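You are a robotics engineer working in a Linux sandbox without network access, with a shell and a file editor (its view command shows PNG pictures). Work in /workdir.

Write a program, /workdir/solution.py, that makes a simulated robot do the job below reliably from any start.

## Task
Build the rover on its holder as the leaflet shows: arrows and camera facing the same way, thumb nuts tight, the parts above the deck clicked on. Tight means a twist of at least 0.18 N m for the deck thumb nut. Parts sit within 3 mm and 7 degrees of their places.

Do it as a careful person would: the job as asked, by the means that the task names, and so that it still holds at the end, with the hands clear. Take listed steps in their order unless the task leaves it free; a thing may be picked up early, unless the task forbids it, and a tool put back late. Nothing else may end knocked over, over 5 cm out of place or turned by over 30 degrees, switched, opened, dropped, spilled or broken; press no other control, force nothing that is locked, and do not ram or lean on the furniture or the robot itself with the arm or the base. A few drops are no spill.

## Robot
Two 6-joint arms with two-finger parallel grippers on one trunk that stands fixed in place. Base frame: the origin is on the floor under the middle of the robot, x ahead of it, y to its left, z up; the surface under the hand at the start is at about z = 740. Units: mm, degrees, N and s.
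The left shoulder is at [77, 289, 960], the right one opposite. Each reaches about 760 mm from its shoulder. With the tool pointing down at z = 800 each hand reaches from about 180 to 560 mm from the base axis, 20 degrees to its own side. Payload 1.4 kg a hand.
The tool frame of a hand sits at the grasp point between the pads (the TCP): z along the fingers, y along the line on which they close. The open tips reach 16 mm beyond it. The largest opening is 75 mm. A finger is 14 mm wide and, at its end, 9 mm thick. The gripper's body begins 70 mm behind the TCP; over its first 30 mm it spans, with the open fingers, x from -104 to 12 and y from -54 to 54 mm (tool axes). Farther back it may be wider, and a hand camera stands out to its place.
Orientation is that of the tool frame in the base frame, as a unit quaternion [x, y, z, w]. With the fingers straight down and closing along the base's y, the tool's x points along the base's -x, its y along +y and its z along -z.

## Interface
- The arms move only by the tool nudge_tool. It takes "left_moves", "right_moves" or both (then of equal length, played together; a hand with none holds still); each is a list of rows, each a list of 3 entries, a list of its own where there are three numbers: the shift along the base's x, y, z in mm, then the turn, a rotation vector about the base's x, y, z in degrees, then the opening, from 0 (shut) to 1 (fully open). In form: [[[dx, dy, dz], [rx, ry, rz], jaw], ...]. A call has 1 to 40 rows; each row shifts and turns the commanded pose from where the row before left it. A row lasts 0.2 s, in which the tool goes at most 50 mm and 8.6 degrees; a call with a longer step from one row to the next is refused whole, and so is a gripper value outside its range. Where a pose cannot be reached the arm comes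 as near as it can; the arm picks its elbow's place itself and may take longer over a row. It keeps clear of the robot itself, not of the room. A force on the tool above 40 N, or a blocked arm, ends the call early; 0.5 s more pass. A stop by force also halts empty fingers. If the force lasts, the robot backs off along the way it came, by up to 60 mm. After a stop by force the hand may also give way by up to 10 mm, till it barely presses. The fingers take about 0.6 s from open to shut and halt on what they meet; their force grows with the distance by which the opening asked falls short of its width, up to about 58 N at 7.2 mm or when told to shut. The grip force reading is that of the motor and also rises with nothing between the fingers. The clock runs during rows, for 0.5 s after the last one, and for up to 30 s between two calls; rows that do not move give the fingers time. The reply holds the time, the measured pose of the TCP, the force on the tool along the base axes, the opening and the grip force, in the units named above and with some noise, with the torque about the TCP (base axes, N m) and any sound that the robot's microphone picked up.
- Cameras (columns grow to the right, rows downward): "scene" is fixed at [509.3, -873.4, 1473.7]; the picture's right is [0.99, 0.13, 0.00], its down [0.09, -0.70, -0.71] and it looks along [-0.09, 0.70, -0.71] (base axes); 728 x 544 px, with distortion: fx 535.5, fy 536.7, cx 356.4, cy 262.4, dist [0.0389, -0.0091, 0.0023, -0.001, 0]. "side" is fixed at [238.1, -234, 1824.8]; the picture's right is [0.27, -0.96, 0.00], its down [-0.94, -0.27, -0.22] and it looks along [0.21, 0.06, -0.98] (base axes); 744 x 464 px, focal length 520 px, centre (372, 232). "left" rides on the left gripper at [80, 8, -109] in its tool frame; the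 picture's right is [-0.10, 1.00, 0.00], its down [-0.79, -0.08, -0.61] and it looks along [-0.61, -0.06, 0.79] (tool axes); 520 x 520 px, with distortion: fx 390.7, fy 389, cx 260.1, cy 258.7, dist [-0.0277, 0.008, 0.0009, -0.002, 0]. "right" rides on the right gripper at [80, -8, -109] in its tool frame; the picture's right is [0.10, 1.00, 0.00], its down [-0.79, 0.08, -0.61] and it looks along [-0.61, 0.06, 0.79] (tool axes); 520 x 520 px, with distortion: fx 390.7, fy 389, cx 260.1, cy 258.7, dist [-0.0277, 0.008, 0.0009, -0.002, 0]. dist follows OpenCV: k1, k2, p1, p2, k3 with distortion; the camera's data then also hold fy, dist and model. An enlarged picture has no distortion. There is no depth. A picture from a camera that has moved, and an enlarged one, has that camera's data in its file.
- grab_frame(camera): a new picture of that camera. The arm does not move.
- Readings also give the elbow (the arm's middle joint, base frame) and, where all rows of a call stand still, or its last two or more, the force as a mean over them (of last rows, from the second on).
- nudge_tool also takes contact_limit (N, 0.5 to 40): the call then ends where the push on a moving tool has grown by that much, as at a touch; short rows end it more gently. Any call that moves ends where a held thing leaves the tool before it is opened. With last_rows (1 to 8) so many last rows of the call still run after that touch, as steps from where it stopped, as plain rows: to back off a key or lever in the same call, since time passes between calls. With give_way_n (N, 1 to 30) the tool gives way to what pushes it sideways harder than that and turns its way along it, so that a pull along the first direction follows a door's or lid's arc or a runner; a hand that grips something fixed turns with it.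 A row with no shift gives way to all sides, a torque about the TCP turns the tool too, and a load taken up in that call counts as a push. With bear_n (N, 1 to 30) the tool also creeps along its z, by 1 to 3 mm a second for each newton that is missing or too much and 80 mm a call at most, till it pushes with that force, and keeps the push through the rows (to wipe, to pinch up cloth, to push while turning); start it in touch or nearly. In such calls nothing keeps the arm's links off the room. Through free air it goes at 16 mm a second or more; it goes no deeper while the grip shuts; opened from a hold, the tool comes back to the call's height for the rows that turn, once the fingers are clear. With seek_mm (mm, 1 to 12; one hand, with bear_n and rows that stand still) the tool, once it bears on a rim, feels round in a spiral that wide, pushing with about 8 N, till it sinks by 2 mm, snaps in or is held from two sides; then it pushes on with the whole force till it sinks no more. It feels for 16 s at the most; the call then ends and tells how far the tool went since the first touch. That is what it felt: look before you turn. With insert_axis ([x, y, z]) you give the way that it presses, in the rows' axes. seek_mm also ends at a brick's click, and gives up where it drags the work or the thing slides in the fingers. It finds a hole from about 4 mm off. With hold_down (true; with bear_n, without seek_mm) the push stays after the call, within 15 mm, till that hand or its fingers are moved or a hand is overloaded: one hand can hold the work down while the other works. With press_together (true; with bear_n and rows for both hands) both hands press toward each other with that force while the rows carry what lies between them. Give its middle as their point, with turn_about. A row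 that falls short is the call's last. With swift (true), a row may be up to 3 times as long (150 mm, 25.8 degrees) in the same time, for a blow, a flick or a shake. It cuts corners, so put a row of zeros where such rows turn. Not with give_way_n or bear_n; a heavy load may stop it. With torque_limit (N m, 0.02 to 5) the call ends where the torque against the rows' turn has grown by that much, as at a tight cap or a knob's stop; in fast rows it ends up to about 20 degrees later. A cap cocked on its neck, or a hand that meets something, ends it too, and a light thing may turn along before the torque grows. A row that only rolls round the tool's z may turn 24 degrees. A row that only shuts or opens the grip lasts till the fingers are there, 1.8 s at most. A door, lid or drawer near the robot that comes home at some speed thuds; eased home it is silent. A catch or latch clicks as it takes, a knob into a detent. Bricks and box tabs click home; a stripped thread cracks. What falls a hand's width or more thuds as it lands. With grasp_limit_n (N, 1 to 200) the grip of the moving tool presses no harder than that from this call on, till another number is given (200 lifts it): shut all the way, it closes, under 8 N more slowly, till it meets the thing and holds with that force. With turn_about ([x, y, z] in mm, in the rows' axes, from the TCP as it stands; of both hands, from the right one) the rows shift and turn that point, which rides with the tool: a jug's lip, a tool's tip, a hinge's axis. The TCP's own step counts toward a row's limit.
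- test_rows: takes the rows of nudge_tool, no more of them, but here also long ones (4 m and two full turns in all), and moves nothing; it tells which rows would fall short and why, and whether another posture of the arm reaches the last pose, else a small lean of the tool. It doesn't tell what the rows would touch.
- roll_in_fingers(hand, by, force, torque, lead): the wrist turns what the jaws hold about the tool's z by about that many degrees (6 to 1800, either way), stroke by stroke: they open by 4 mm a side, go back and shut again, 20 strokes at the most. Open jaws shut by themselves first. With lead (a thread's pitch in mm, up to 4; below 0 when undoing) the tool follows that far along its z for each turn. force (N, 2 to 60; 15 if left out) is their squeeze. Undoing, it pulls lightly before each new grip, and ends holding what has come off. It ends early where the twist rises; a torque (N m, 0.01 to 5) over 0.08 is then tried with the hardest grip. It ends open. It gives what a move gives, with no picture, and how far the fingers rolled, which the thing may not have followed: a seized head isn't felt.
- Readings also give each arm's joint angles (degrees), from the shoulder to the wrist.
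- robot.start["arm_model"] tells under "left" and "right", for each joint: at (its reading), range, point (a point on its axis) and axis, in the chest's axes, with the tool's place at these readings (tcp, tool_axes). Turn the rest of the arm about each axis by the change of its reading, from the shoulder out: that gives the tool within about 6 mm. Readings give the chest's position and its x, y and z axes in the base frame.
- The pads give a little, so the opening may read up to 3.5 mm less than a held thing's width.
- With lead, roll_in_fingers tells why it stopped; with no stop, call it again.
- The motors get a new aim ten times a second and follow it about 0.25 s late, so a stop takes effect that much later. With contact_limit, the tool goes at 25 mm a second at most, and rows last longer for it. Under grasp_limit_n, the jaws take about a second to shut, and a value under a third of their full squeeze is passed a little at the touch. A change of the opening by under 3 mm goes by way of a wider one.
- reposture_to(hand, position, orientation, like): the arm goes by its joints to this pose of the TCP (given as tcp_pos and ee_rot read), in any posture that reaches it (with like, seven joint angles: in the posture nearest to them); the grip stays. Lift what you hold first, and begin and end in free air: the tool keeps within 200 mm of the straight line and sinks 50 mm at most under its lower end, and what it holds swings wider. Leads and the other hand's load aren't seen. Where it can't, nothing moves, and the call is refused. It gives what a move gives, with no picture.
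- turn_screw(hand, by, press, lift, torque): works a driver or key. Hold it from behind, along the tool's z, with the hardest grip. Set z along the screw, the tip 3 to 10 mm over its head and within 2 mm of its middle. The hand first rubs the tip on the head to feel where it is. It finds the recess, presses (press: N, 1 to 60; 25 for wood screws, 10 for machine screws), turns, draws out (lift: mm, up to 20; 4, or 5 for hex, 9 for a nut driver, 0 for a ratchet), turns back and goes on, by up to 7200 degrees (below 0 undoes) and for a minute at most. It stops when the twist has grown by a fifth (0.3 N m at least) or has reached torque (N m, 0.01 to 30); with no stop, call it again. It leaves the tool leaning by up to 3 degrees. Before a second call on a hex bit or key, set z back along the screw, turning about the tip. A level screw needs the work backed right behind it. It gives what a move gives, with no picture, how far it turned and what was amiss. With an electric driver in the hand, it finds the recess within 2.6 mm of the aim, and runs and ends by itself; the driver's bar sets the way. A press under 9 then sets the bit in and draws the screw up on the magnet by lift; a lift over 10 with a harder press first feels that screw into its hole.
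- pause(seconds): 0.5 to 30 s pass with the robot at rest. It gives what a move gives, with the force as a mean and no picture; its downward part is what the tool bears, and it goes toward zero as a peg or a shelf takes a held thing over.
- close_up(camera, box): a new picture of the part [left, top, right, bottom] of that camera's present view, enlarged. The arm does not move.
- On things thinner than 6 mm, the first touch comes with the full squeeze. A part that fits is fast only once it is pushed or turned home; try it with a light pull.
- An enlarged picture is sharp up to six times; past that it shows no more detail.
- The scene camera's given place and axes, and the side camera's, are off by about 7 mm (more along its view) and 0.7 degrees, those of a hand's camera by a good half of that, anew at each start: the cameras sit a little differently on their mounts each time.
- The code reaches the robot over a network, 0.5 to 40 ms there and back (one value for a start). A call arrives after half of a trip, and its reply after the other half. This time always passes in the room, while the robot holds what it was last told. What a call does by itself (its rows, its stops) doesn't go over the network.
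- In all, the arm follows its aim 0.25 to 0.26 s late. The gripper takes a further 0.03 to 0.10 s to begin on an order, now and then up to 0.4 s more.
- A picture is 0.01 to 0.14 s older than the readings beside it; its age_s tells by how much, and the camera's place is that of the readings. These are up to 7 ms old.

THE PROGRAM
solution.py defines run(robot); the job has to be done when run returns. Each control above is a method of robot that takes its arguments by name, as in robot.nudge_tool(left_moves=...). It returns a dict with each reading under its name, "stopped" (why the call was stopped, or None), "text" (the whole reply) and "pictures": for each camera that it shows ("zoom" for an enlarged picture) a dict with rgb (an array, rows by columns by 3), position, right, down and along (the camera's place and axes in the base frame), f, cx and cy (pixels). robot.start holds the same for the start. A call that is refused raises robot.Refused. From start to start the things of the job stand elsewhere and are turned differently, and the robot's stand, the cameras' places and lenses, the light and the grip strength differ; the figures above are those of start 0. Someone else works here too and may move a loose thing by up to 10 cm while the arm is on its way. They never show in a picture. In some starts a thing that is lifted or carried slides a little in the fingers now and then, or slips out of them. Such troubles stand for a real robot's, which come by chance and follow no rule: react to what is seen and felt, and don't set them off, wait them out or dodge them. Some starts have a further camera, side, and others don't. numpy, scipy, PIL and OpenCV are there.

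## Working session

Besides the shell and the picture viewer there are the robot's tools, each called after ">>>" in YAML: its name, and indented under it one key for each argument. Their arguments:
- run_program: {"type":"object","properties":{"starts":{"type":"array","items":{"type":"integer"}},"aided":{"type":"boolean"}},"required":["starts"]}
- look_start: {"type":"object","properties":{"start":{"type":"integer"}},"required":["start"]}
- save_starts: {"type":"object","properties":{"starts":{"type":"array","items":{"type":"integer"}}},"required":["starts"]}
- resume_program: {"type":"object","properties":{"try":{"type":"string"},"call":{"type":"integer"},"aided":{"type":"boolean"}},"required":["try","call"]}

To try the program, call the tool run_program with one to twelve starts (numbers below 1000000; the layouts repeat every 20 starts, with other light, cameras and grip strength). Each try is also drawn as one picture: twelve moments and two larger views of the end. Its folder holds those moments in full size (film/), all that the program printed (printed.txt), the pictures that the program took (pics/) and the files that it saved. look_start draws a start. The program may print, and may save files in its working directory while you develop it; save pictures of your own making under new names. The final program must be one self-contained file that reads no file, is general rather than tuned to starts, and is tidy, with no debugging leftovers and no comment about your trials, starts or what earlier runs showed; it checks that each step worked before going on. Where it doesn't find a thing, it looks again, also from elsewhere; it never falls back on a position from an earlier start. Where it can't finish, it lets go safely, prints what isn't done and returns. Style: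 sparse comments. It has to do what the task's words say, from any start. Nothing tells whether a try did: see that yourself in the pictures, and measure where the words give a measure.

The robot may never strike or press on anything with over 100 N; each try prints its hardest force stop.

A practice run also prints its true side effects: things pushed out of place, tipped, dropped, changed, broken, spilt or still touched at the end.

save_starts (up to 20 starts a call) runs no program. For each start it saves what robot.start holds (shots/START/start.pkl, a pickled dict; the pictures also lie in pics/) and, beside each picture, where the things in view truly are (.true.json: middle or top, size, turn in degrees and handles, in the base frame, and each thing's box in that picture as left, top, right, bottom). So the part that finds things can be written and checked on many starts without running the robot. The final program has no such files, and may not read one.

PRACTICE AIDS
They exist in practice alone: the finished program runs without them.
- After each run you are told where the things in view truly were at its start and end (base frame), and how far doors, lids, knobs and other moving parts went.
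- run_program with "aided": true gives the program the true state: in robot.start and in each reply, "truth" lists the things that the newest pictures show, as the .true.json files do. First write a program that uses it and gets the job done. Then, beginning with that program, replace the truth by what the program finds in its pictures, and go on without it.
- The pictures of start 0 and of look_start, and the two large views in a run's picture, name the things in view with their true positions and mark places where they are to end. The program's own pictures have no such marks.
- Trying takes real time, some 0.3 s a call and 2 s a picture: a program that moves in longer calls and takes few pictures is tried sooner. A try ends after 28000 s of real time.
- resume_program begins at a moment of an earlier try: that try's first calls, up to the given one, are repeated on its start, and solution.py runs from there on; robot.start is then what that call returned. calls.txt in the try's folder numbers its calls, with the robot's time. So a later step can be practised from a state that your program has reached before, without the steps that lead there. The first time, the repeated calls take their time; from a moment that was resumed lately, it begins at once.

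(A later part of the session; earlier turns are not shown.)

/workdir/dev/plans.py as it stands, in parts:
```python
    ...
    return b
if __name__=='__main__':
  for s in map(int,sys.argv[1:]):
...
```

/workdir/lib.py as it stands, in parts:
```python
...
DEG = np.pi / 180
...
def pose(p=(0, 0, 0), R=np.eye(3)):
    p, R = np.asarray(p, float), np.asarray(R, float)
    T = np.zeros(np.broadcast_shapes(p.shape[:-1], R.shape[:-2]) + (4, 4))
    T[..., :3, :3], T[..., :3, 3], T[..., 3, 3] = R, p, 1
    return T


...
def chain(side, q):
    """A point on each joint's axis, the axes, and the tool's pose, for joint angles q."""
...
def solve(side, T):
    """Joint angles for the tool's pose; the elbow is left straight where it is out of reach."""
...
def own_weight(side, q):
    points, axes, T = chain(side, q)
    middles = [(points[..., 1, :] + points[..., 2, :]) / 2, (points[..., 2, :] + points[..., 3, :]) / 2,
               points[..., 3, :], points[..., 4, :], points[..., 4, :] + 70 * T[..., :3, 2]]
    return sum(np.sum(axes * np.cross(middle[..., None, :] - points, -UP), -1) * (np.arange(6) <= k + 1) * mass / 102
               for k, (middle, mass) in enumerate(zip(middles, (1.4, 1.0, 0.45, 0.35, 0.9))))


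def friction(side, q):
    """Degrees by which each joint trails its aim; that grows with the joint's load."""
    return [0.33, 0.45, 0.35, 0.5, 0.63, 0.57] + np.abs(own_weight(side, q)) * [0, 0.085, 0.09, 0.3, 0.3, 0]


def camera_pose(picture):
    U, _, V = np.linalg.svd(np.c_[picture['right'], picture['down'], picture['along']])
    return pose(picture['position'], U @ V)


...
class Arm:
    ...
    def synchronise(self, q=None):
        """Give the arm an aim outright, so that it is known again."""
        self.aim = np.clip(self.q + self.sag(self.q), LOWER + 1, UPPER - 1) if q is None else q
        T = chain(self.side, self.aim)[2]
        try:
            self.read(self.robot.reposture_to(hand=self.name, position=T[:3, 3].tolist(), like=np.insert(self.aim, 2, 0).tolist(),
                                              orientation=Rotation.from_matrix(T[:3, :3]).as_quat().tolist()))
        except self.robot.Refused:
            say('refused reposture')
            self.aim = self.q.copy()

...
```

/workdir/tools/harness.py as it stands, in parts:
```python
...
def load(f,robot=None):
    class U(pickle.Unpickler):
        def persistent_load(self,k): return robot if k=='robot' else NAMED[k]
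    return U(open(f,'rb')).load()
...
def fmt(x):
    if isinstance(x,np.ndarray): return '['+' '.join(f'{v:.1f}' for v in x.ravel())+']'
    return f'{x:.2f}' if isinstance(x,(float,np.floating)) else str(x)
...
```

```bash
cd /workdir && cat tools/calls.py tools/show.py; ./py tools/calls.py 033_start11 459 477
```

```text
from harness import *
for n,k,kw,r in load(f'runs/{sys.argv[1]}/calls.pkl'):
    if int(sys.argv[2])<=n<=int(sys.argv[3]) and k!='close_up':
        h=[x for x in kw if 'moves' in x]; a=h[0][:-6] if h else kw.get('hand'); R=np.array([x[0]+x[1] for x in kw[h[0]]]) if h else np.zeros((0,6))
        print(n,k[:5],a[0],len(R),fmt(R.sum(0)),r[a+'_tcp_pos'],np.delete(r[a+'_joint angles'],2),r[a+'_contact_force'],r[a+'_finger_gap'],r['time'])
        if len(sys.argv)>4: print(r['text'][:int(sys.argv[4])])
from harness import *
from dv import ov,mont,overlay
run=sys.argv[1]; ims=[]; lab=[]; size=int(os.environ.get('S',520))
for n in sys.argv[2:]:
    v,items=getview(run,n); it=[i for _,i in items if i]
    ims.append(ov(v,it[:1] if os.environ.get('Z') else it,size) if it else v.rgb); lab.append(items[0][0][:60])
mont(ims,'v/a.png',min(len(ims),1600//size),labels=lab)
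459 nudge r 10 [-7.5 1.5 -50.4 -0.2 2.8 -0.6] [498.7, -214.0, 840.1] [  17.3   46.    72.5   65.6   91.7 -100.4] [0.9, 1.0, 5.6] 25.4 1054.9
460 nudge r 36 [9.1 12.9 19.6 -14.0 -8.3 -225.0] [503.0, -204.6, 838.0] [  6.8  45.   74.4  64.6  89.3 114.6] [3.9, 0.5, 0.3] 25.4 1062.8
461 nudge r 2 [1.7 -2.1 -3.8 -0.0 0.7 -0.2] [503.2, -205.3, 837.8] [  6.7  45.1  74.3  64.7  89.3 114.6] [1.5, 0.2, 0.6] 25.4 1063.7
462 nudge r 6 [5.5 -0.1 22.5 0.3 -1.8 -0.1] [503.6, -206.0, 845.5] [  6.6  44.8  73.1  66.3  89.3 114.6] [-0.5, 0.4, -1.8] 25.4 1065.5
463 nudge r 2 [-5.0 -1.3 -15.0 -0.3 2.0 -0.1] [503.6, -206.0, 845.5] [  6.6  44.7  73.1  66.3  89.3 114.6] [-1.1, 0.7, -0.4] 25.4 1066.5
464 nudge r 2 [0.0 0.0 -0.0 0.0 -0.0 -0.0] [503.5, -206.0, 845.5] [  6.7  44.7  73.1  66.3  89.3 114.6] [0.7, -0.6, 0.5] 25.4 1067.4
465 nudge r 7 [4.4 -1.9 34.9 -0.6 -1.7 -0.6] [503.2, -205.7, 866.5] [  6.8  43.7  70.   70.7  89.5 115.1] [0.2, -0.8, -0.6] 25.4 1069.4
466 nudge r 38 [-7.3 -4.2 -20.3 12.7 9.9 227.4] [499.6, -213.8, 867.2] [  17.4   44.7   68.6   70.9   92.1 -101. ] [-4.5, -1.9, -0.2] 25.4 1077.7
468 nudge r 10 [-8.1 -4.9 -36.5 -0.2 1.4 -0.8] [498.4, -214.0, 840.2] [  17.3   46.    72.6   65.7   91.8 -100.4] [0.7, 1.3, 5.0] 25.4 1080.7
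469 nudge r 19 [3.2 7.7 10.1 -8.3 -4.6 -100.3] [501.2, -205.6, 846.8] [13.  67.6 31.2 86.1 91.1 -5.3] [1.0, 0.7, 0.6] 25.4 1085.2
470 nudge r 2 [5.0 3.5 13.3 -0.0 -2.0 0.6] [502.2, -203.9, 847.0] [13.2 68.6 29.2 87.1 91.2 -5.3] [0.9, 0.3, 0.3] 25.4 1086.1
471 nudge r 6 [9.6 3.7 -4.2 0.3 -1.3 0.3] [519.6, -199.5, 846.5] [13.3 70.2 25.2 85.5 91.2 -5.3] [5.2, 1.0, 2.0] 25.4 1087.9
472 nudge r 2 [8.9 2.5 4.0 0.6 -2.6 0.1] [520.5, -199.1, 843.1] [13.3 70.5 25.4 84.9 91.2 -5.3] [3.8, 1.2, 0.5] 25.4 1088.8
473 nudge r 2 [0.9 0.4 -3.9 0.0 -0.1 -0.0] [522.2, -198.5, 844.7] [13.3 70.  26.  84.3 91.2 -5.3] [0.3, -0.6, -0.1] 25.4 1089.9
474 nudge r 1 [0.0 0.0 0.0 0.0 0.0 0.0] [521.5, -199.1, 844.4] [13.3 69.3 27.3 83.6 91.2 -5.3] [-1.0, -0.1, 0.0] 44.5 1090.8
475 nudge r 22 [-20.3 -14.9 -0.2 4.4 4.9 111.2] [501.0, -215.7, 834.7] [  16.4   44.7   75.8   63.7   90.9 -112.7] [2.5, 1.1, -1.0] 44.5 1095.8
476 nudge r 1 [0.0 0.0 0.0 0.0 0.0 0.0] [499.5, -215.7, 842.1] [  16.4   43.8   75.7   64.6   90.8 -112.8] [0.0, -0.6, -0.4] 0.0 1096.8
477 nudge r 10 [7.7 -9.4 116.2 -10.9 -11.9 1.5] [506.7, -223.8, 946.5] [  19.7   34.1   71.3   72.1  103.7 -111.6] [-0.7, -0.4, -1.2] 0.0 1099.4
```

```bash
cd /workdir && S=780 ./py tools/show.py 033_start2 79 && ./py tools/calls.py 033_start2 77 80
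```

```text
77 nudge r 10 [2.7 -1.5 -32.3 -0.4 -0.1 -0.5] [456.9, -127.2, 809.4] [24.  42.5 84.9 41.5 89.7 -5.5] [-0.9, -0.3, 5.4] 31.0 187.8
78 nudge r 7 [12.1 6.4 59.8 1.8 -3.5 0.8] [456.9, -126.6, 833.0] [24.1 40.5 82.6 45.7 89.7 -5.5] [-0.6, -1.0, -1.6] 31.0 189.7
80 nudge r 11 [-14.5 -3.3 -60.7 -0.7 3.9 -0.6] [455.5, -127.0, 809.4] [23.9 42.1 85.6 41.  89.3 -5.4] [0.5, -1.2, 6.9] 31.0 192.7
```

View /workdir/v/a.png

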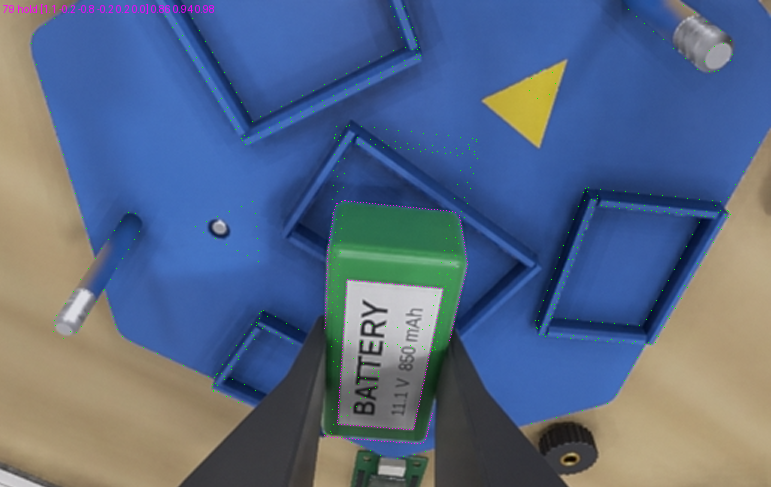

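```bash
cd /workdir && for s in 5; do grep -v -e refit -e noticed -e 'at grasp' -e ' base ' runs/033_start$s/say.txt | cut -c1-110 | awk '$1>230' | awk '/==/{n=0} {n++; if(n<9 || !/hold|at /)print}' | head -90; done
```

```text
231    at [0.4 0.7 79.5 -0.1 0.0 0.1]
232 hold [1.9 -0.1 -0.2 0.2 -0.8 -0.1] 0.79 0.93 0.93
233    at [1.6 -1.9 53.4 -0.1 0.1 0.0]
234    at [2.9 0.2 81.8 0.1 0.5 -0.1]
236 hold [1.7 -0.1 0.1 0.2 -0.6 -0.1] 0.77 0.93 0.93
237    at [3.0 -0.7 53.3 0.3 0.2 0.2]
238    at [-0.3 0.1 79.1 0.1 -0.0 0.0]
239 hold [2.0 -0.1 -0.2 0.2 -0.9 -0.1] 0.79 0.93 0.93
260 == spacer [530.2 -303.7 760.0] right seat 1 0.21 0.00 0.00 531.60
267 closed -2.10
270 hold [-2.3 0.3 4.9 0.1 2.7 0.0] 0.99 1.00 0.85
271    at [2.3 0.4 49.1 0.1 0.4 -0.0]
272    at [1.5 -1.2 46.2 0.3 0.5 -0.1]
274    at [2.3 0.2 80.3 0.1 -0.2 0.0]
276 hold [-2.5 0.4 5.1 0.1 2.7 -0.0] 0.99 1.00 0.84
277    at [1.3 -0.4 47.0 -0.1 0.2 0.3]
332 == spacer [528.9 -308.5 760.0] right seat 1 0.25 0.00 0.00 656.50
339 closed -1.80
342 hold [-3.9 0.4 3.8 0.1 1.9 -0.0] 0.96 0.99 0.86
343    at [1.6 -0.2 48.6 -0.2 0.3 -0.1]
344    at [2.0 -1.9 46.5 0.0 0.5 0.0]
346    at [2.1 0.4 77.3 0.1 -0.1 0.1]
347 hold [-4.1 0.4 4.1 0.1 1.9 -0.0] 0.95 1.00 0.86
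348    at [1.9 -2.3 47.7 0.1 0.1 -0.1]
404 == spacer [530.8 -304.4 760.0] right seat 1 0.21 0.00 0.00 781.40
413 closed -2.20
416 hold [-3.2 0.3 3.4 -0.0 1.9 0.0] 0.97 1.00 0.85
417    at [1.8 0.8 48.9 -0.0 0.4 -0.2]
418    at [1.5 -0.1 46.6 0.3 0.4 -0.1]
420    at [2.1 0.0 80.9 -0.0 0.2 0.0]
421 hold [-3.5 0.4 3.8 0.0 2.1 0.0] 0.99 1.00 0.84
422    at [1.4 -1.3 48.2 -0.0 0.3 -0.1]
478 == spacer [530.6 -304.1 760.0] right seat 1 0.21 0.00 0.00 903.90
480 search 0.95 1.00 1.00
```

```bash
cd /workdir && grep -v -e refit -e noticed -e 'at grasp' runs/033_start5/say.txt | cut -c1-100 | awk '($1>170 && $1<232) || ($1>=270 && $1<296)' ; S=520 ./py tools/show.py 033_start5 276 232 480
```

```text
173 hold [0.8 0.0 -0.4 -0.1 -0.4 -0.0] 0.91 0.97 0.84
173 base [-1.6 0.1 1.3 -0.1 -0.2 -0.1] 0.60 0.58
174    at [0.8 -0.2 51.0 0.0 0.1 0.1]
175    at [1.0 0.8 80.0 -0.1 0.0 -0.1]
176 hold [0.5 0.0 -0.0 -0.0 -0.3 -0.1] 0.83 0.96 0.84
176 base [-1.3 0.1 0.7 -0.0 -0.2 -0.2] 0.58 0.62
177    at [0.3 -2.6 48.1 -0.1 0.2 0.1]
178    at [0.9 -0.3 32.6 -0.1 0.0 0.0]
179    at [0.8 0.3 -0.5 -0.3 0.1 0.2]
181 hold [1.7 -0.0 -1.2 0.3 2.2 -0.0] 0.77 0.78 0.75
181 base [-2.4 -0.2 1.0 -0.2 -0.1 -0.0] 0.58 0.30
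181 seated [2.1 -0.5 -1.0 -0.9 -2.2 0.1]
184 == spacer [447.9 231.2 757.1] left seat 2 0.94 21.87 22.50 388.40
192 closed -1.60
195 hold [2.2 0.1 -2.6 0.1 0.2 -0.1] 0.90 0.92 0.90
195 base [-0.3 -3.4 -0.1 0.1 -0.1 0.3] 0.49 0.42
196    at [-1.4 0.5 47.1 0.2 -0.1 0.0]
197    at [0.7 0.1 36.6 -0.2 -0.2 -0.0]
198    at [1.3 0.1 2.8 -0.2 -0.0 0.0]
200 hold [3.3 0.3 -4.7 0.3 -1.8 -0.2] 0.77 0.90 0.85
200 base [-2.1 -2.2 -0.2 -0.2 0.2 -0.1] 0.49 0.38
200 seated [-0.0 -0.3 2.2 -1.9 -0.1 0.3]
203 == spacer [543.3 102.8 756.0] right seat 1 1.56 30.69 30.00 423.20
211 closed -1.30
214 hold [-0.1 0.1 2.6 -0.1 1.8 0.0] 0.82 0.94 0.93
214 base [0.4 4.5 2.2 0.1 0.2 -0.1] 0.77 0.08
215    at [3.3 -2.1 52.1 0.0 0.5 -0.1]
216    at [3.2 1.0 80.3 0.1 0.7 -0.0]
218 hold [-0.1 0.1 2.6 -0.0 2.0 -0.0] 0.78 0.95 0.92
218 base [-0.3 3.9 2.4 0.0 0.2 -0.1] 0.81 0.06
219    at [1.2 -0.2 51.8 0.1 0.2 -0.0]
220    at [1.8 0.2 79.9 -0.0 -0.0 -0.1]
221 hold [1.9 -0.1 -0.1 0.3 -0.7 -0.2] 0.83 0.93 0.93
221 base [1.0 4.3 2.5 -0.0 0.1 -0.2] 0.77 0.05
222    at [1.2 -1.4 49.1 0.3 -0.0 0.2]
223    at [1.0 -1.3 35.0 0.3 0.2 0.1]
224    at [1.1 -1.5 1.3 0.2 0.3 0.1]
226 hold [0.7 0.2 1.7 0.1 0.8 -0.2] 0.88 0.86 0.40
226 base [-0.9 1.0 3.4 -0.3 0.3 -0.3] 0.55 0.15
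226 seated [1.3 5.4 -2.4 -1.1 0.5 0.3]
228    at [1.4 2.0 79.0 -0.3 0.0 0.3]
229 hold [1.8 -0.1 0.0 0.2 -0.5 -0.1] 0.80 0.93 0.93
229 base [-0.2 3.3 2.0 0.1 0.1 -0.1] 0.79 0.06
230    at [0.6 -2.9 53.1 -0.4 0.2 -0.2]
231    at [0.4 0.7 79.5 -0.1 0.0 0.1]
270 hold [-2.3 0.3 4.9 0.1 2.7 0.0] 0.99 1.00 0.85
270 base [0.8 1.3 2.4 -0.1 -0.1 -0.3] 0.59 0.30
271    at [2.3 0.4 49.1 0.1 0.4 -0.0]
272    at [1.5 -1.2 46.2 0.3 0.5 -0.1]
274    at [2.3 0.2 80.3 0.1 -0.2 0.0]
276 hold [-2.5 0.4 5.1 0.1 2.7 -0.0] 0.99 1.00 0.84
276 base [1.4 1.6 2.3 -0.1 -0.1 -0.2] 0.63 0.29
277    at [1.3 -0.4 47.0 -0.1 0.2 0.3]
278    at [0.3 0.1 46.0 -0.1 0.3 0.3]
280    at [4.3 0.6 83.5 0.5 0.2 -0.1]
282 hold [-2.5 0.4 5.2 0.1 2.7 -0.0] 0.99 1.00 0.84
282 base [1.7 1.6 2.3 -0.0 -0.1 -0.2] 0.63 0.29
283    at [1.6 -1.0 46.9 0.1 0.2 0.0]
284    at [0.3 0.2 45.9 0.2 0.2 0.1]
286    at [1.7 0.1 80.4 0.1 0.0 -0.0]
287 hold [-2.5 0.4 5.2 0.1 2.6 0.0] 1.00 1.00 0.84
287 base [2.9 1.7 2.1 -0.0 -0.2 -0.2] 0.59 0.30
288    at [0.9 -0.1 46.8 0.0 0.3 0.0]
289    at [0.5 -0.5 46.3 0.1 0.3 -0.0]
291    at [2.1 0.4 82.0 0.1 0.0 0.1]
293 hold [-2.5 0.4 5.2 0.1 2.7 -0.0] 0.99 1.00 0.84
293 base [1.5 1.5 2.1 0.0 -0.1 -0.1] 0.61 0.29
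294    at [0.7 -0.9 46.7 -0.3 0.6 -0.2]
295    at [0.7 1.3 46.3 0.2 0.6 0.0]
```

View /workdir/v/a.png

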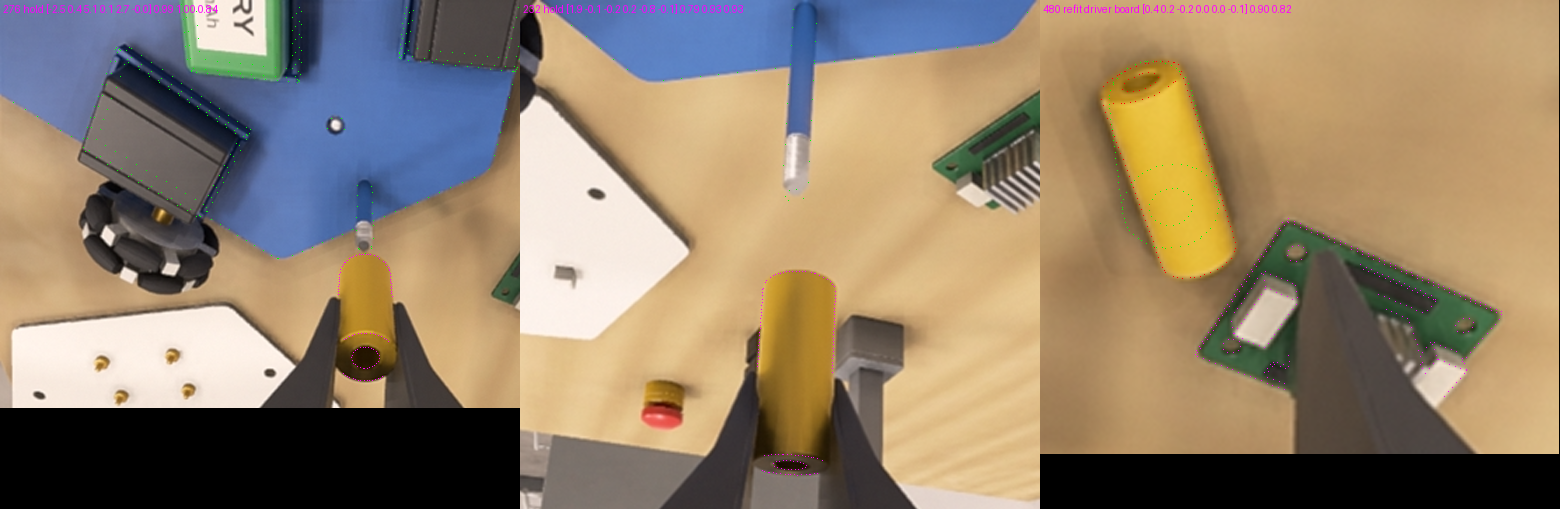

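```bash
cd /workdir && grep -v -e refit -e noticed -e 'at grasp' runs/033_start9/say.txt | cut -c1-130 | awk '$1>75' | awk '/==/{n=0} {n++; if(n<8 || !/hold|at |base/)print}' | head -70; ./py tools/calls.py 033_start5 472 479; python3 - <<'E'
import json
for t in json.load(open('shots/1/pics/000_scene.true.json')) if 0 else []: pass
import glob
f=glob.glob('shots/1/**/*scene.true.json',recursive=True)[0]
d=json.load(open(f)); d=d if isinstance(d,list) else d.get('things',d)
seen=set()
for t in d:
    if t['name'] not in seen: seen.add(t['name']); print(t['name'],t.get('middle'),t.get('size'))
E
```

```text
77 == wheel drive [439.7 385.2 763.3] left seat 1 0.51 12.85 7.50 186.60
90 == wheel drive [436.8 384.1 764.5] left seat 1 1.20 12.36 7.50 210.40
102 == wheel drive [437.3 383.7 764.8] left seat 1 1.42 4.86 15.00 226.30
109 nudge_tool TEXT stopped in row 1 (left hand): the force on the tool passed its limit at 40 N (the readings are from after the 
110 closed -0.10
113 hold [-0.7 0.5 0.2 1.8 -0.3 -0.2] 0.78 0.95 0.95
113 base [-0.8 -0.0 0.9 -0.0 -0.1 -0.0] 0.65 0.28
114    at [2.7 -3.1 8.2 -0.9 0.2 0.2]
115    at [-0.1 1.2 28.8 0.3 0.0 0.2]
119 seated [0.8 -0.2 1.4 -0.5 -0.2 0.5]
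122 == wheel drive [540.4 376.5 758.0] left seat None 2.35 16.59 19.34 257.90
131 closed -0.80
134 hold [-1.8 -0.2 0.3 -0.6 -0.4 -0.1] 0.83 0.87 0.80
135    at [9.0 -4.3 4.1 2.2 -0.5 -0.3]
138 == wheel drive [417.0 171.7 762.0] right seat 2 0.74 19.34 0.00 285.80
146 closed -0.80
149 hold [1.3 0.2 -1.3 -0.1 0.1 0.8] 0.83 0.96 0.99
149 base [-0.2 -1.0 0.1 -0.2 0.2 -0.1] 0.61 0.31
150    at [4.0 0.7 7.6 -0.1 -0.1 0.2]
151    at [3.0 -0.1 27.8 0.3 -0.1 -0.1]
152 hold [1.3 0.2 -1.3 -0.1 0.1 0.7] 0.83 0.96 0.99
164 seated [0.1 -0.6 1.5 -1.1 -0.5 1.0]
167 == wheel drive [653.9 134.5 765.0] left seat None 4.08 31.51 49.34 340.10
175 closed 0.30
176 nudge_tool TEXT stopped in row 7 (left hand): the held thing left the tool; the commanded pose is now the measured one
177 LOST wheel drive [659.0 133.9 835.0]
179 hunt wheel drive
181 hunt wheel drive
181 == wheel drive [656.2 142.0 773.1] left seat None 3.49 30.31 49.34 371.80
190 closed -0.90
193 hold [0.3 -0.0 0.7 -0.1 0.4 0.2] 0.74 0.84 0.85
194    at [0.4 -0.4 5.3 0.5 -0.1 -0.1]
197 == wheel drive [432.4 199.6 762.0] right seat 0 1.16 26.84 7.50 401.40
209 == wheel drive [431.9 199.4 762.0] right seat 0 1.86 27.06 7.50 423.30
221 == wheel drive [446.9 195.5 761.6] right seat 0 1.87 20.74 7.50 440.10
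235 == wheel drive [457.1 184.7 762.2] right seat 0 2.39 29.34 22.50 462.90
247 == wheel drive [466.1 187.0 760.9] right seat 0 2.73 41.08 22.50 486.30
259 == wheel drive [477.1 171.3 761.9] left seat None 2.24 18.52 19.34 505.60
269 closed -0.50
272 hold [0.5 -0.1 1.4 -0.1 -1.7 1.3] 0.72 0.79 0.83
273    at [-0.2 0.4 3.3 0.6 -0.1 -0.2]
276 == wheel drive [431.8 176.4 762.0] right seat 0 1.15 26.84 7.50 539.00
289 == wheel drive [431.6 177.7 762.0] right seat 0 1.57 19.60 0.00 562.10
301 == wheel drive [431.0 175.8 761.5] right seat 0 1.80 20.57 7.50 579.50
313 == wheel drive [435.5 180.7 761.5] right seat 0 1.30 34.04 15.00 600.20
325 == wheel drive [444.2 182.3 761.4] right seat 0 1.67 19.02 0.00 617.70
334 == wheel drive [447.3 184.6 760.2] right seat 0 1.85 26.50 7.50 631.30
341 == wheel drive [449.6 186.8 761.3] left seat None 1.41 4.13 4.34 643.00
349 closed -1.20
352 hold [0.1 0.0 0.0 -0.1 -0.0 -0.2] 0.76 0.96 0.99
353    at [0.6 -0.3 2.8 0.1 -0.1 0.2]
356 == wheel drive [432.6 199.7 762.0] right seat 0 1.16 26.84 7.50 672.70
369 == wheel drive [437.5 204.6 762.0] right seat 0 2.01 34.27 15.00 697.00
381 == wheel drive [443.7 205.2 761.7] right seat 0 1.99 33.67 15.00 713.20
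393 == wheel drive [457.6 201.9 761.6] right seat 0 2.09 20.54 7.50 729.30
407 == wheel drive [461.5 201.2 767.4] right seat 0 2.78 35.31 30.00 753.00
419 == wheel drive [463.3 200.2 762.1] left seat None 2.45 3.76 3.16 771.30
427 closed -0.40
430 hold [0.6 0.0 0.0 -0.2 -0.0 0.4] 0.90 0.80 1.00
431    at [2.0 -0.0 2.0 0.5 -0.2 -0.1]
472 nudge r 8 [3.3 2.0 48.4 1.0 -1.8 -0.0] [508.2, -202.5, 892.9] [  6.8  40.7  69.3  68.8  89.9 101.7] [1.0, 0.2, -1.3] 13.8 892.0
473 nudge r 22 [15.5 -103.4 -111.2 0.6 -0.9 92.5] [529.4, -306.6, 806.7] [-1.6 62.8 48.4 66.8 87.9  0.6] [0.3, 0.5, 0.5] 13.8 897.2
475 nudge r 10 [1.1 -1.2 -39.6 -0.2 2.3 -0.3] [534.7, -307.6, 773.4] [-1.6 69.5 43.1 66.9 88.2  0.6] [-4.8, 0.3, 2.7] 13.8 899.9
476 nudge r 2 [10.1 -2.6 18.3 -0.5 -2.0 0.4] [544.2, -308.5, 785.1] [-1.7 69.7 39.8 68.3 88.3  0.6] [-4.4, -0.3, 1.9] 13.8 900.8
477 nudge r 1 [0.0 0.0 0.0 0.0 0.0 0.0] [543.1, -309.2, 785.4] [-1.7 69.6 39.8 68.4 88.2  0.5] [-4.2, 0.3, 0.1] 32.6 901.8
478 nudge r 8 [5.2 -1.9 40.5 -0.1 -0.3 -0.0] [545.9, -309.5, 821.4] [-1.8 71.4 28.  78.6 88.3  0.5] [1.7, 0.3, -0.1] 32.6 903.9
479 nudge r 9 [-2.5 0.3 31.6 -0.1 -4.1 0.7] [536.3, -308.6, 836.5] [-1.7 62.6 41.7 72.4 88.2  0.5] [0.7, -0.5, -0.1] 42.8 908.0
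wheel drive None [66.0, 62.0, 56.0]
battery pack None [66.0, 32.0, 24.0]
deck spacer None [16.0, 16.0, 40.0]
rover deck None [229.0, 198.0, 27.0]
deck thumb nut None [28.0, 28.0, 15.0]
driver board None [56.0, 40.0, 18.0]
camera mast None [34.0, 34.0, 95.0]
mast camera None [34.0, 27.0, 46.0]
stop button None [31.0, 31.0, 31.0]
rover chassis None [229.0, 198.0, 59.0]
```

```bash
cd /workdir && cat > tools/aims.py <<'E'
from harness import *
def replay(run):
    cmd={}; out=[]
    for n,k,kw,r in load(f'/workdir/runs/{run}/calls.pkl'):
        if k=='reposture_to': a=kw['hand']; cmd[a]=pose(kw['position'],Rotation.from_quat(kw['orientation']).as_matrix()); prev=cmd[a]; last=None
        elif k=='nudge_tool':
            a=[x for x in kw if 'moves' in x][0][:-6]; T=cmd[a]; Ts=[T]
            for s,t,j in kw[a+'_moves']: T=pose(T[:3,3]+s,Rotation.from_rotvec(np.array(t)*DEG).as_matrix()@T[:3,:3]); Ts.append(T)
            cmd[a]=T
        else: continue
        side=1 if a=='right' else -1
        p=r[a+'_tcp_pos']; q0=np.delete(r[a+'_joint angles'],2); q=solve(side,pose(p,chain(side,q0)[2][:3,:3]))
        out.append(dict(n=n,k=k,a=a,side=side,aim=solve(side,cmd[a]),q=q,F=np.array(r[a+'_contact_force']),gap=r[a+'_finger_gap'],p=np.array(p),r=r,kw=kw,aims=solve(side,np.array(Ts)) if k=='nudge_tool' else None))
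    return out
if __name__=='__main__':
    for o in replay(sys.argv[1]):
        if int(sys.argv[2])<=o['n']<=int(sys.argv[3]):
            print(o['n'],o['a'][0],len(o['aims'])-1 if o['aims'] is not None else 'R',fmt(o['p']),'q',fmt(o['q']),'aim-q',fmt(o['aim']-o['q']),'F',fmt(o['F']),o['gap'])
            if len(sys.argv)>4: print('     fr',fmt(friction(o['side'],o['q'])),'G',fmt(own_weight(o['side'],o['q'])))
E
./py tools/aims.py 033_start5 470 479; ./py tools/aims.py 033_start5 475 475 1;  ./py tools/aims.py 033_start9 103 110; ./py tools/aims.py 033_start9 200 209
```

```text
470 r 6 [505.0 -202.6 857.4] q [7.0 41.9 75.3 62.1 90.2 101.7] aim-q [-0.0 1.9 2.5 -3.0 -0.1 -0.7] F [-1.2 -1.0 7.6] 13.8
471 r 2 [504.8 -203.3 858.9] q [6.9 41.7 75.4 62.1 90.2 101.7] aim-q [0.1 -0.1 -0.2 -0.2 -0.1 0.0] F [-1.8 0.1 -0.1] 13.8
472 r 8 [508.2 -202.5 892.9] q [6.8 40.6 69.4 68.8 89.9 101.7] aim-q [0.0 -2.0 0.0 0.1 -0.5 -0.1] F [1.0 0.2 -1.3] 13.8
473 r 22 [529.4 -306.6 806.7] q [-1.6 62.8 48.3 66.9 87.9 0.6] aim-q [0.2 0.3 1.8 -1.2 -0.5 0.2] F [0.3 0.5 0.5] 13.8
475 r 10 [534.7 -307.6 773.4] q [-1.6 69.5 43.0 67.0 88.2 0.6] aim-q [0.1 0.6 2.7 -1.7 -0.5 0.4] F [-4.8 0.3 2.7] 13.8
476 r 2 [544.2 -308.5 785.1] q [-1.6 69.9 39.3 68.6 88.3 0.7] aim-q [0.0 -0.6 3.4 -1.5 -0.1 -0.1] F [-4.4 -0.3 1.9] 13.8
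477 r 1 [543.1 -309.2 785.4] q [-1.8 69.3 40.4 68.1 88.2 0.4] aim-q [0.1 -0.0 2.4 -1.0 -0.0 0.1] F [-4.2 0.3 0.1] 32.6
478 r 8 [545.9 -309.5 821.4] q [-1.8 71.2 28.5 78.3 88.3 0.5] aim-q [-0.0 -0.9 3.1 -1.3 -0.1 -0.1] F [1.7 0.3 -0.1] 32.6
479 r 9 [536.3 -308.6 836.5] q [-1.7 62.5 41.9 72.3 88.2 0.5] aim-q [0.0 -2.6 2.1 -1.5 0.0 -0.7] F [0.7 -0.5 -0.1] 42.8
475 r 10 [534.7 -307.6 773.4] q [-1.6 69.5 43.0 67.0 88.2 0.6] aim-q [0.1 0.6 2.7 -1.7 -0.5 0.4] F [-4.8 0.3 2.7] 13.8
     fr [0.3 1.6 0.8 0.5 0.6 0.6] G [0.0 13.6 5.4 0.0 0.0 0.0]
103 l 9 [417.6 390.2 839.1] q [-8.7 37.0 88.8 57.0 92.5 -39.5] aim-q [-0.2 -1.3 0.5 -0.3 -0.3 -0.3] F [3.2 0.1 -0.5] 74.5
105 l 9 [417.4 389.6 790.9] q [-8.6 41.8 92.7 48.4 92.5 -39.5] aim-q [-0.0 1.6 0.1 0.0 -0.4 -0.3] F [0.0 -0.1 1.1] 72.0
107 l 6 [416.9 388.7 778.4] q [-8.4 43.4 93.3 46.4 92.8 -39.1] aim-q [0.1 1.3 0.4 -0.5 0.6 0.5] F [-0.4 -0.7 0.6] 72.0
109 l 1 [419.5 390.4 780.0] q [-8.4 43.4 92.8 46.5 93.2 -38.9] aim-q [0.2 1.3 0.9 -0.6 0.2 0.3] F [0.4 0.1 0.3] 54.9
110 l R [419.5 390.6 780.2] q [-8.4 43.5 92.6 46.7 93.3 -38.9] aim-q [-0.0 -0.3 0.0 -0.2 -0.1 -0.0] F [-1.2 0.3 -0.3] 54.9
201 r 10 [423.2 180.1 777.9] q [52.9 73.2 36.6 41.0 90.6 1.7] aim-q [0.9 -0.5 1.1 0.0 1.1 2.5] F [-2.4 -4.1 0.8] 61.8
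203 r 6 [426.7 184.4 778.9] q [52.9 73.0 37.3 39.1 90.6 1.8] aim-q [0.9 -3.0 1.8 -0.4 0.9 2.3] F [4.2 5.9 -0.5] 61.8
205 r 5 [424.2 181.2 776.6] q [52.8 72.5 38.7 38.9 90.3 1.8] aim-q [0.8 -2.5 0.4 1.2 0.3 2.2] F [2.2 3.6 -0.3] 61.8
207 r 6 [432.1 191.0 800.5] q [52.9 72.0 35.2 40.0 90.5 1.8] aim-q [0.8 -2.0 2.1 0.0 0.8 2.3] F [0.8 0.8 -0.1] 61.8
209 r 8 [437.4 190.0 832.2] q [52.4 76.2 19.6 51.7 90.2 0.3] aim-q [0.4 -2.8 6.3 -2.4 0.3 1.4] F [-2.9 -2.1 0.2] 61.8
```

```bash
cd /workdir && grep -v -e noticed runs/033_start9/say.txt | cut -c1-130 | awk '($1>=77 && $1<110) || ($1>=197 && $1<222)'
```

```text
77 == wheel drive [439.7 385.2 763.3] left seat 1 0.51 12.85 7.50 186.60
80 refit wheel drive [-5.3 -3.5 1.6 1.1 0.5 0.2] 0.79 0.97 0.64
80 refit wheel drive [-1.9 2.6 0.2 -0.3 -0.5 0.3] 0.81 0.95 1.00
82 at grasp [-3.7 0.0 10.8 0.2 0.1 -0.1] 0.84 0.96
84 at grasp [0.9 -1.4 3.6 0.5 0.5 0.3] 0.84 0.96
86 at grasp [0.6 -1.4 3.7 0.5 0.4 0.1] 0.85 0.95
88 at grasp [0.6 -1.4 3.7 0.5 0.4 0.1] 0.85 0.96
90 == wheel drive [436.8 384.1 764.5] left seat 1 1.20 12.36 7.50 210.40
92 refit wheel drive [-0.0 -0.2 -0.2 -0.2 0.0 -0.2] 0.80 0.96 0.67
92 refit wheel drive [0.0 0.1 -0.9 0.1 -0.1 0.1] 0.85 0.95 1.00
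94 at grasp [-3.9 0.8 9.3 -0.2 -0.4 -0.2] 0.85 0.97
96 at grasp [0.7 -1.3 3.8 0.4 0.3 0.2] 0.82 0.96
98 at grasp [0.8 -1.3 3.8 0.4 0.3 0.2] 0.85 0.95
100 at grasp [0.9 -1.4 3.8 0.4 0.3 0.2] 0.84 0.96
102 == wheel drive [437.3 383.7 764.8] left seat 1 1.42 4.86 15.00 226.30
104 refit wheel drive [-0.1 -1.4 -4.6 -4.2 6.2 -2.0] 0.67 0.96 0.59
104 refit wheel drive [0.8 -0.4 -0.4 0.1 0.1 0.1] 0.90 0.98 1.00
106 at grasp [-1.2 -0.0 12.7 -0.1 0.3 -0.1] 0.89 0.99
108 at grasp [-0.6 0.4 -0.3 -0.1 0.0 0.2] 0.87 0.98
109 nudge_tool TEXT stopped in row 1 (left hand): the force on the tool passed its limit at 40 N (the readings are from after the 
197 == wheel drive [432.4 199.6 762.0] right seat 0 1.16 26.84 7.50 401.40
200 refit wheel drive [-1.0 -2.1 0.4 -0.1 0.2 -0.7] 0.87 0.92 1.00
202 at grasp [-4.2 6.0 -1.7 -0.0 -1.0 1.4] 0.79 0.85
204 at grasp [-0.5 5.9 -4.8 -0.2 0.2 1.3] 0.79 0.86
206 at grasp [-4.6 5.6 -5.0 0.0 -0.5 1.2] 0.78 0.82
208 at grasp [15.4 8.3 10.8 2.4 2.9 6.1] 0.79 0.88
209 == wheel drive [431.9 199.4 762.0] right seat 0 1.86 27.06 7.50 423.30
211 refit wheel drive [-1.6 1.9 -0.5 -0.5 -2.1 -5.5] 0.86 0.92 1.00
213 at grasp [7.0 2.9 6.3 0.6 0.4 1.5] 0.83 0.88
215 at grasp [-1.4 -0.3 -4.8 3.5 0.5 6.1] 0.71 0.82
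217 at grasp [0.2 0.4 -4.1 4.0 0.4 6.1] 0.72 0.82
219 at grasp [0.2 0.8 -3.5 4.0 0.0 6.7] 0.74 0.82
221 == wheel drive [446.9 195.5 761.6] right seat 0 1.87 20.74 7.50 440.10
```

```bash
cd /workdir && cat > dev/drift.py <<'E'
from aims import *
run,arm=sys.argv[1:3]; O=[o for o in replay(run) if o['a']==arm]; rows=0; acc=[]
for o in O:
    if o['aims'] is None: print(o['n'],'R'); acc=[]; continue
    A=o['aims']; rows+=len(A)-1; s=o['side']
    if len(A)<9: continue
    d=np.diff(A,axis=0)[:-2]; w=np.sign(A[-1]-A[-7])
    pred=A[-1]-w*friction(s,o['q'])+0.02*own_weight(s,o['q'])
    E=chain(s,o['q'])[2]; P=chain(s,pred)[2]
    acc.append(np.r_[E[:3,3]-P[:3,3],Rotation.from_matrix(E[:3,:3]@P[:3,:3].T).as_rotvec()/DEG])
    if len(acc)==8: print(o['n'],rows,fmt(np.median(acc,0))); acc=[]
E
./py dev/drift.py 033_start9 right; echo; ./py dev/drift.py 033_start5 right; echo;  ./py dev/drift.py 033_start2 right
```

```text
3 R
32 105 [0.6 0.1 -0.5 0.0 0.1 -0.0]
60 253 [0.3 -0.3 -0.2 -0.1 0.0 0.1]
150 432 [0.6 -0.2 -1.2 0.1 0.3 0.2]
201 571 [3.1 3.9 -0.8 0.5 0.2 1.2]
226 700 [7.3 -0.7 -3.9 -0.1 -0.5 1.4]
258 860 [6.7 0.1 -3.4 -0.1 -0.4 1.5]
301 1024 [6.3 -1.4 -4.2 0.3 -0.1 1.6]
328 1188 [7.0 -1.7 -5.3 -0.1 -0.8 1.4]
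369 1346 [6.2 -2.6 -3.6 0.2 -0.4 1.4]
396 1493 [7.2 -3.7 -3.8 0.3 -0.6 1.4]
420 1626 [6.9 -1.8 -3.6 0.2 -0.3 1.5]

3 R
32 105 [-0.1 -1.2 -0.4 -0.2 0.0 -0.2]
96 248 [0.0 -0.2 -0.2 0.1 0.2 0.0]
121 376 [-1.4 -0.8 -0.5 -0.1 0.5 0.1]
156 517 [-0.4 0.7 0.0 0.1 0.1 0.2]
179 666 [-0.3 -0.2 0.4 0.0 0.0 -0.1]
222 830 [0.5 -0.3 1.6 0.0 0.1 0.1]
246 972 [1.8 -0.8 5.7 -0.1 -0.4 0.0]
269 1134 [1.4 -1.7 2.6 0.1 0.1 0.1]
291 1252 [1.8 1.4 2.0 0.0 -0.0 -0.2]
313 1374 [1.7 -0.7 0.7 0.2 0.1 -0.1]
333 1507 [1.2 -1.9 0.5 0.1 0.1 -0.1]
360 1669 [1.3 -0.4 0.4 0.2 0.1 -0.2]
390 1829 [1.9 1.2 0.8 0.4 0.0 -0.2]
415 1978 [1.4 -1.3 1.2 0.1 -0.0 -0.1]
437 2094 [1.0 -0.8 0.7 0.2 0.1 -0.1]
462 2229 [1.3 0.8 0.4 0.0 0.1 -0.0]
479 2335 [2.2 -1.4 0.8 0.3 0.1 -0.0]

3 R
32 106 [-0.1 0.3 -0.7 0.3 -0.0 -0.0]
67 250 [0.2 0.1 0.1 -0.0 0.1 0.0]
92 389 [1.7 -4.0 7.2 -0.6 -0.0 -0.2]
114 522 [1.1 -1.4 6.9 -0.0 0.1 -0.2]
142 673 [-0.7 -0.5 7.1 0.1 0.1 -0.1]
164 808 [-0.8 -0.2 6.8 0.0 0.3 -0.4]
190 952 [0.4 -3.3 6.7 -0.4 -0.0 -0.3]
212 1086 [-0.3 -2.6 6.6 -0.4 0.1 -0.4]
237 1220 [-1.9 2.0 6.7 -0.0 0.1 -0.3]
259 1370 [-1.9 0.7 6.7 -0.2 0.2 -0.2]
277 1476 [-1.2 0.1 2.5 0.3 -0.0 0.1]
289 1552 [-0.5 -1.3 4.4 -0.4 0.0 0.1]
301 1628 [0.6 -1.7 4.5 -0.8 -0.0 0.2]
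319 1769 [-0.3 -1.8 1.6 -0.5 0.1 0.2]
331 1845 [0.5 0.6 5.1 -0.4 -0.1 0.3]
343 1924 [1.6 -0.5 5.5 -0.5 -0.2 0.2]
355 2016 [1.1 -0.1 2.7 -0.4 -0.1 0.4]
375 2133 [1.7 -0.3 5.1 -0.3 -0.1 0.2]
387 2211 [1.7 -0.2 5.1 -0.5 -0.1 0.5]
399 2287 [2.8 -1.0 4.7 -0.5 -0.2 0.2]
422 2410 [0.3 -0.5 0.9 -0.3 0.1 0.2]
435 2494 [1.3 -0.3 5.6 -0.1 -0.1 0.5]
447 2573 [2.5 -0.4 5.1 -0.7 0.0 0.5]
462 2674 [1.3 -1.4 3.6 -0.6 0.0 0.3]
484 2797 [2.5 -0.9 4.9 0.0 0.0 0.3]
498 2888 [3.3 -1.1 5.7 -0.4 0.1 0.2]
510 2980 [3.9 -2.2 4.8 -0.3 -0.1 0.1]
532 3092 [3.1 -1.1 4.4 -0.1 -0.1 0.3]
547 3191 [3.4 -0.5 5.5 -0.5 0.0 0.1]
563 3297 [4.2 0.1 7.2 -0.5 -0.2 0.3]
575 R
601 3539 [-0.8 -0.7 -3.3 -0.0 0.4 0.2]
626 3673 [-1.0 -2.5 5.9 -0.2 0.3 -0.4]
648 3803 [-2.5 0.7 5.6 0.2 0.4 -0.2]
```

```bash
cd /workdir && ./py tools/aims.py 033_start9 150 201 | grep ' r ' | tail -9; cat > dev/t.py <<'E'
from aims import *
for o in replay('033_start9'):
    if o['n'] in (198,199): print(o['r']['text'][:200].split('\n')[:2], len(o['aims'])); print(o['aims'][-22:].round(1)); print(o['r']['time'])
E
./py dev/t.py
```

```text
160 r 7 [421.4 -192.9 825.8] q [20.7 35.1 94.2 48.3 89.7 -40.5] aim-q [0.0 -2.8 0.2 0.1 0.1 0.3] F [0.0 0.1 -2.8] 44.0
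162 r 11 [415.1 -193.6 797.6] q [20.7 36.4 99.1 41.6 89.1 -40.4] aim-q [-0.0 0.3 2.1 -1.0 0.1 0.6] F [1.1 1.7 4.5] 44.0
163 r 6 [414.7 -193.1 797.0] q [20.8 36.5 99.1 41.6 89.1 -40.4] aim-q [0.2 1.8 1.1 -1.0 0.4 0.6] F [-2.3 0.0 6.1] 44.0
165 r 2 [415.2 -193.7 798.2] q [20.7 36.4 99.0 41.8 89.1 -40.4] aim-q [0.1 -0.2 0.2 -0.4 0.0 0.0] F [-1.9 -0.3 -0.2] 44.0
166 r 1 [415.4 -193.8 798.3] q [20.7 36.3 99.1 41.7 89.1 -40.6] aim-q [0.1 -0.2 0.1 -0.3 0.0 0.3] F [-1.4 -0.2 -0.3] 62.1
167 r 8 [418.5 -193.8 836.2] q [20.6 33.2 94.5 49.6 89.2 -41.2] aim-q [-0.0 -2.4 0.2 -0.0 -0.1 0.5] F [-1.1 0.8 -1.7] 62.1
168 r 16 [273.4 -448.4 976.0] q [-29.8 5.4 99.9 74.7 90.1 -30.5] aim-q [-0.5 -1.5 0.8 0.8 0.5 1.1] F [2.8 -0.8 0.5] 62.1
199 r 27 [431.7 187.3 841.0] q [52.7 66.2 38.0 41.5 90.5 1.0] aim-q [0.8 -0.3 1.4 -0.3 1.3 2.3] F [-0.4 -0.2 1.0] 71.9
201 r 10 [423.2 180.1 777.9] q [52.9 73.2 36.6 41.0 90.6 1.7] aim-q [0.9 -0.5 1.1 0.0 1.1 2.5] F [-2.4 -4.1 0.8] 61.8
['time: 406.2', 'left_tcp_pos: [271.9, 446.8, 977.3]'] 21
[[ 34.4  31.2 109.9  30.8 139.5  82.1]
 [ 34.1  29.3 109.   35.3 138.8  81.5]
 [ 33.5  26.5 107.3  40.  137.7  79. ]
 [ 29.2  25.3 106.5  41.7 133.5  69.5]
 [ 24.5  24.8 106.4  42.3 129.6  60.8]
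 [ 22.1  24.4 107.3  42.9 127.8  56.5]
 [ 19.7  24.1 108.1  43.4 125.9  52.3]
 [ 14.7  22.9 108.1  45.5 122.   43.4]
 [  9.5  20.8 105.7  49.6 117.9  34.2]
 [  4.1  18.5 104.8  53.6 113.7  24.6]
 [ -1.5  16.1 103.9  57.6 109.3  14.6]
 [ -7.4  13.6 102.9  61.7 104.7   4.3]
 [-13.4  11.  101.9  65.9 100.   -6.4]
 [-19.5   8.5 100.8  70.   95.4 -16.8]
 [-24.7   6.3 100.   73.2  91.9 -24.8]
 [-28.1   4.8  99.4  75.1  89.8 -29.5]
 [-30.    4.   99.1  75.8  89.  -31.4]
 [-30.3   3.9  99.1  75.5  89.4 -30.6]
 [-30.3   3.9  99.1  75.5  89.4 -30.6]
 [-30.3   3.9  99.1  75.5  89.4 -30.6]
 [-30.3   3.9  99.1  75.5  89.4 -30.6]]
406.2
['time: 412.2', 'left_tcp_pos: [272.0, 447.2, 978.0]'] 28
[[ -4.8  24.   81.3  63.5  91.1 -19.2]
 [ -0.5  27.1  78.1  61.8  91.1 -17.4]
 [  3.8  30.1  75.1  60.2  91.2 -15.8]
 [  7.9  33.1  72.1  58.5  91.2 -14.1]
 [ 11.9  36.   69.3  57.   91.3 -12.6]
 [ 15.8  38.8  66.5  55.4  91.3 -11. ]
 [ 19.6  41.6  63.7  53.9  91.4  -9.5]
 [ 23.4  44.3  61.   52.4  91.4  -8. ]
 [ 27.1  46.9  58.4  51.   91.5  -6.5]
 [ 30.7  49.5  55.8  49.5  91.5  -5.1]
 [ 34.3  52.1  53.2  48.1  91.6  -3.7]
 [ 37.8  54.6  50.7  46.7  91.6  -2.3]
 [ 41.2  57.   48.2  45.4  91.7  -0.9]
 [ 44.6  59.5  45.8  44.   91.7   0.4]
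 [ 47.9  61.8  43.4  42.8  91.7   1.7]
 [ 50.6  63.8  41.5  41.8  91.8   2.7]
 [ 52.4  65.1  40.2  41.3  91.8   3.2]
 [ 53.4  65.8  39.5  41.   91.8   3.4]
 [ 53.6  65.9  39.4  41.1  91.8   3.3]
 [ 53.6  65.9  39.4  41.1  91.8   3.3]
 [ 53.6  65.9  39.4  41.1  91.8   3.3]
 [ 53.6  65.9  39.4  41.1  91.8   3.3]]
412.2
```

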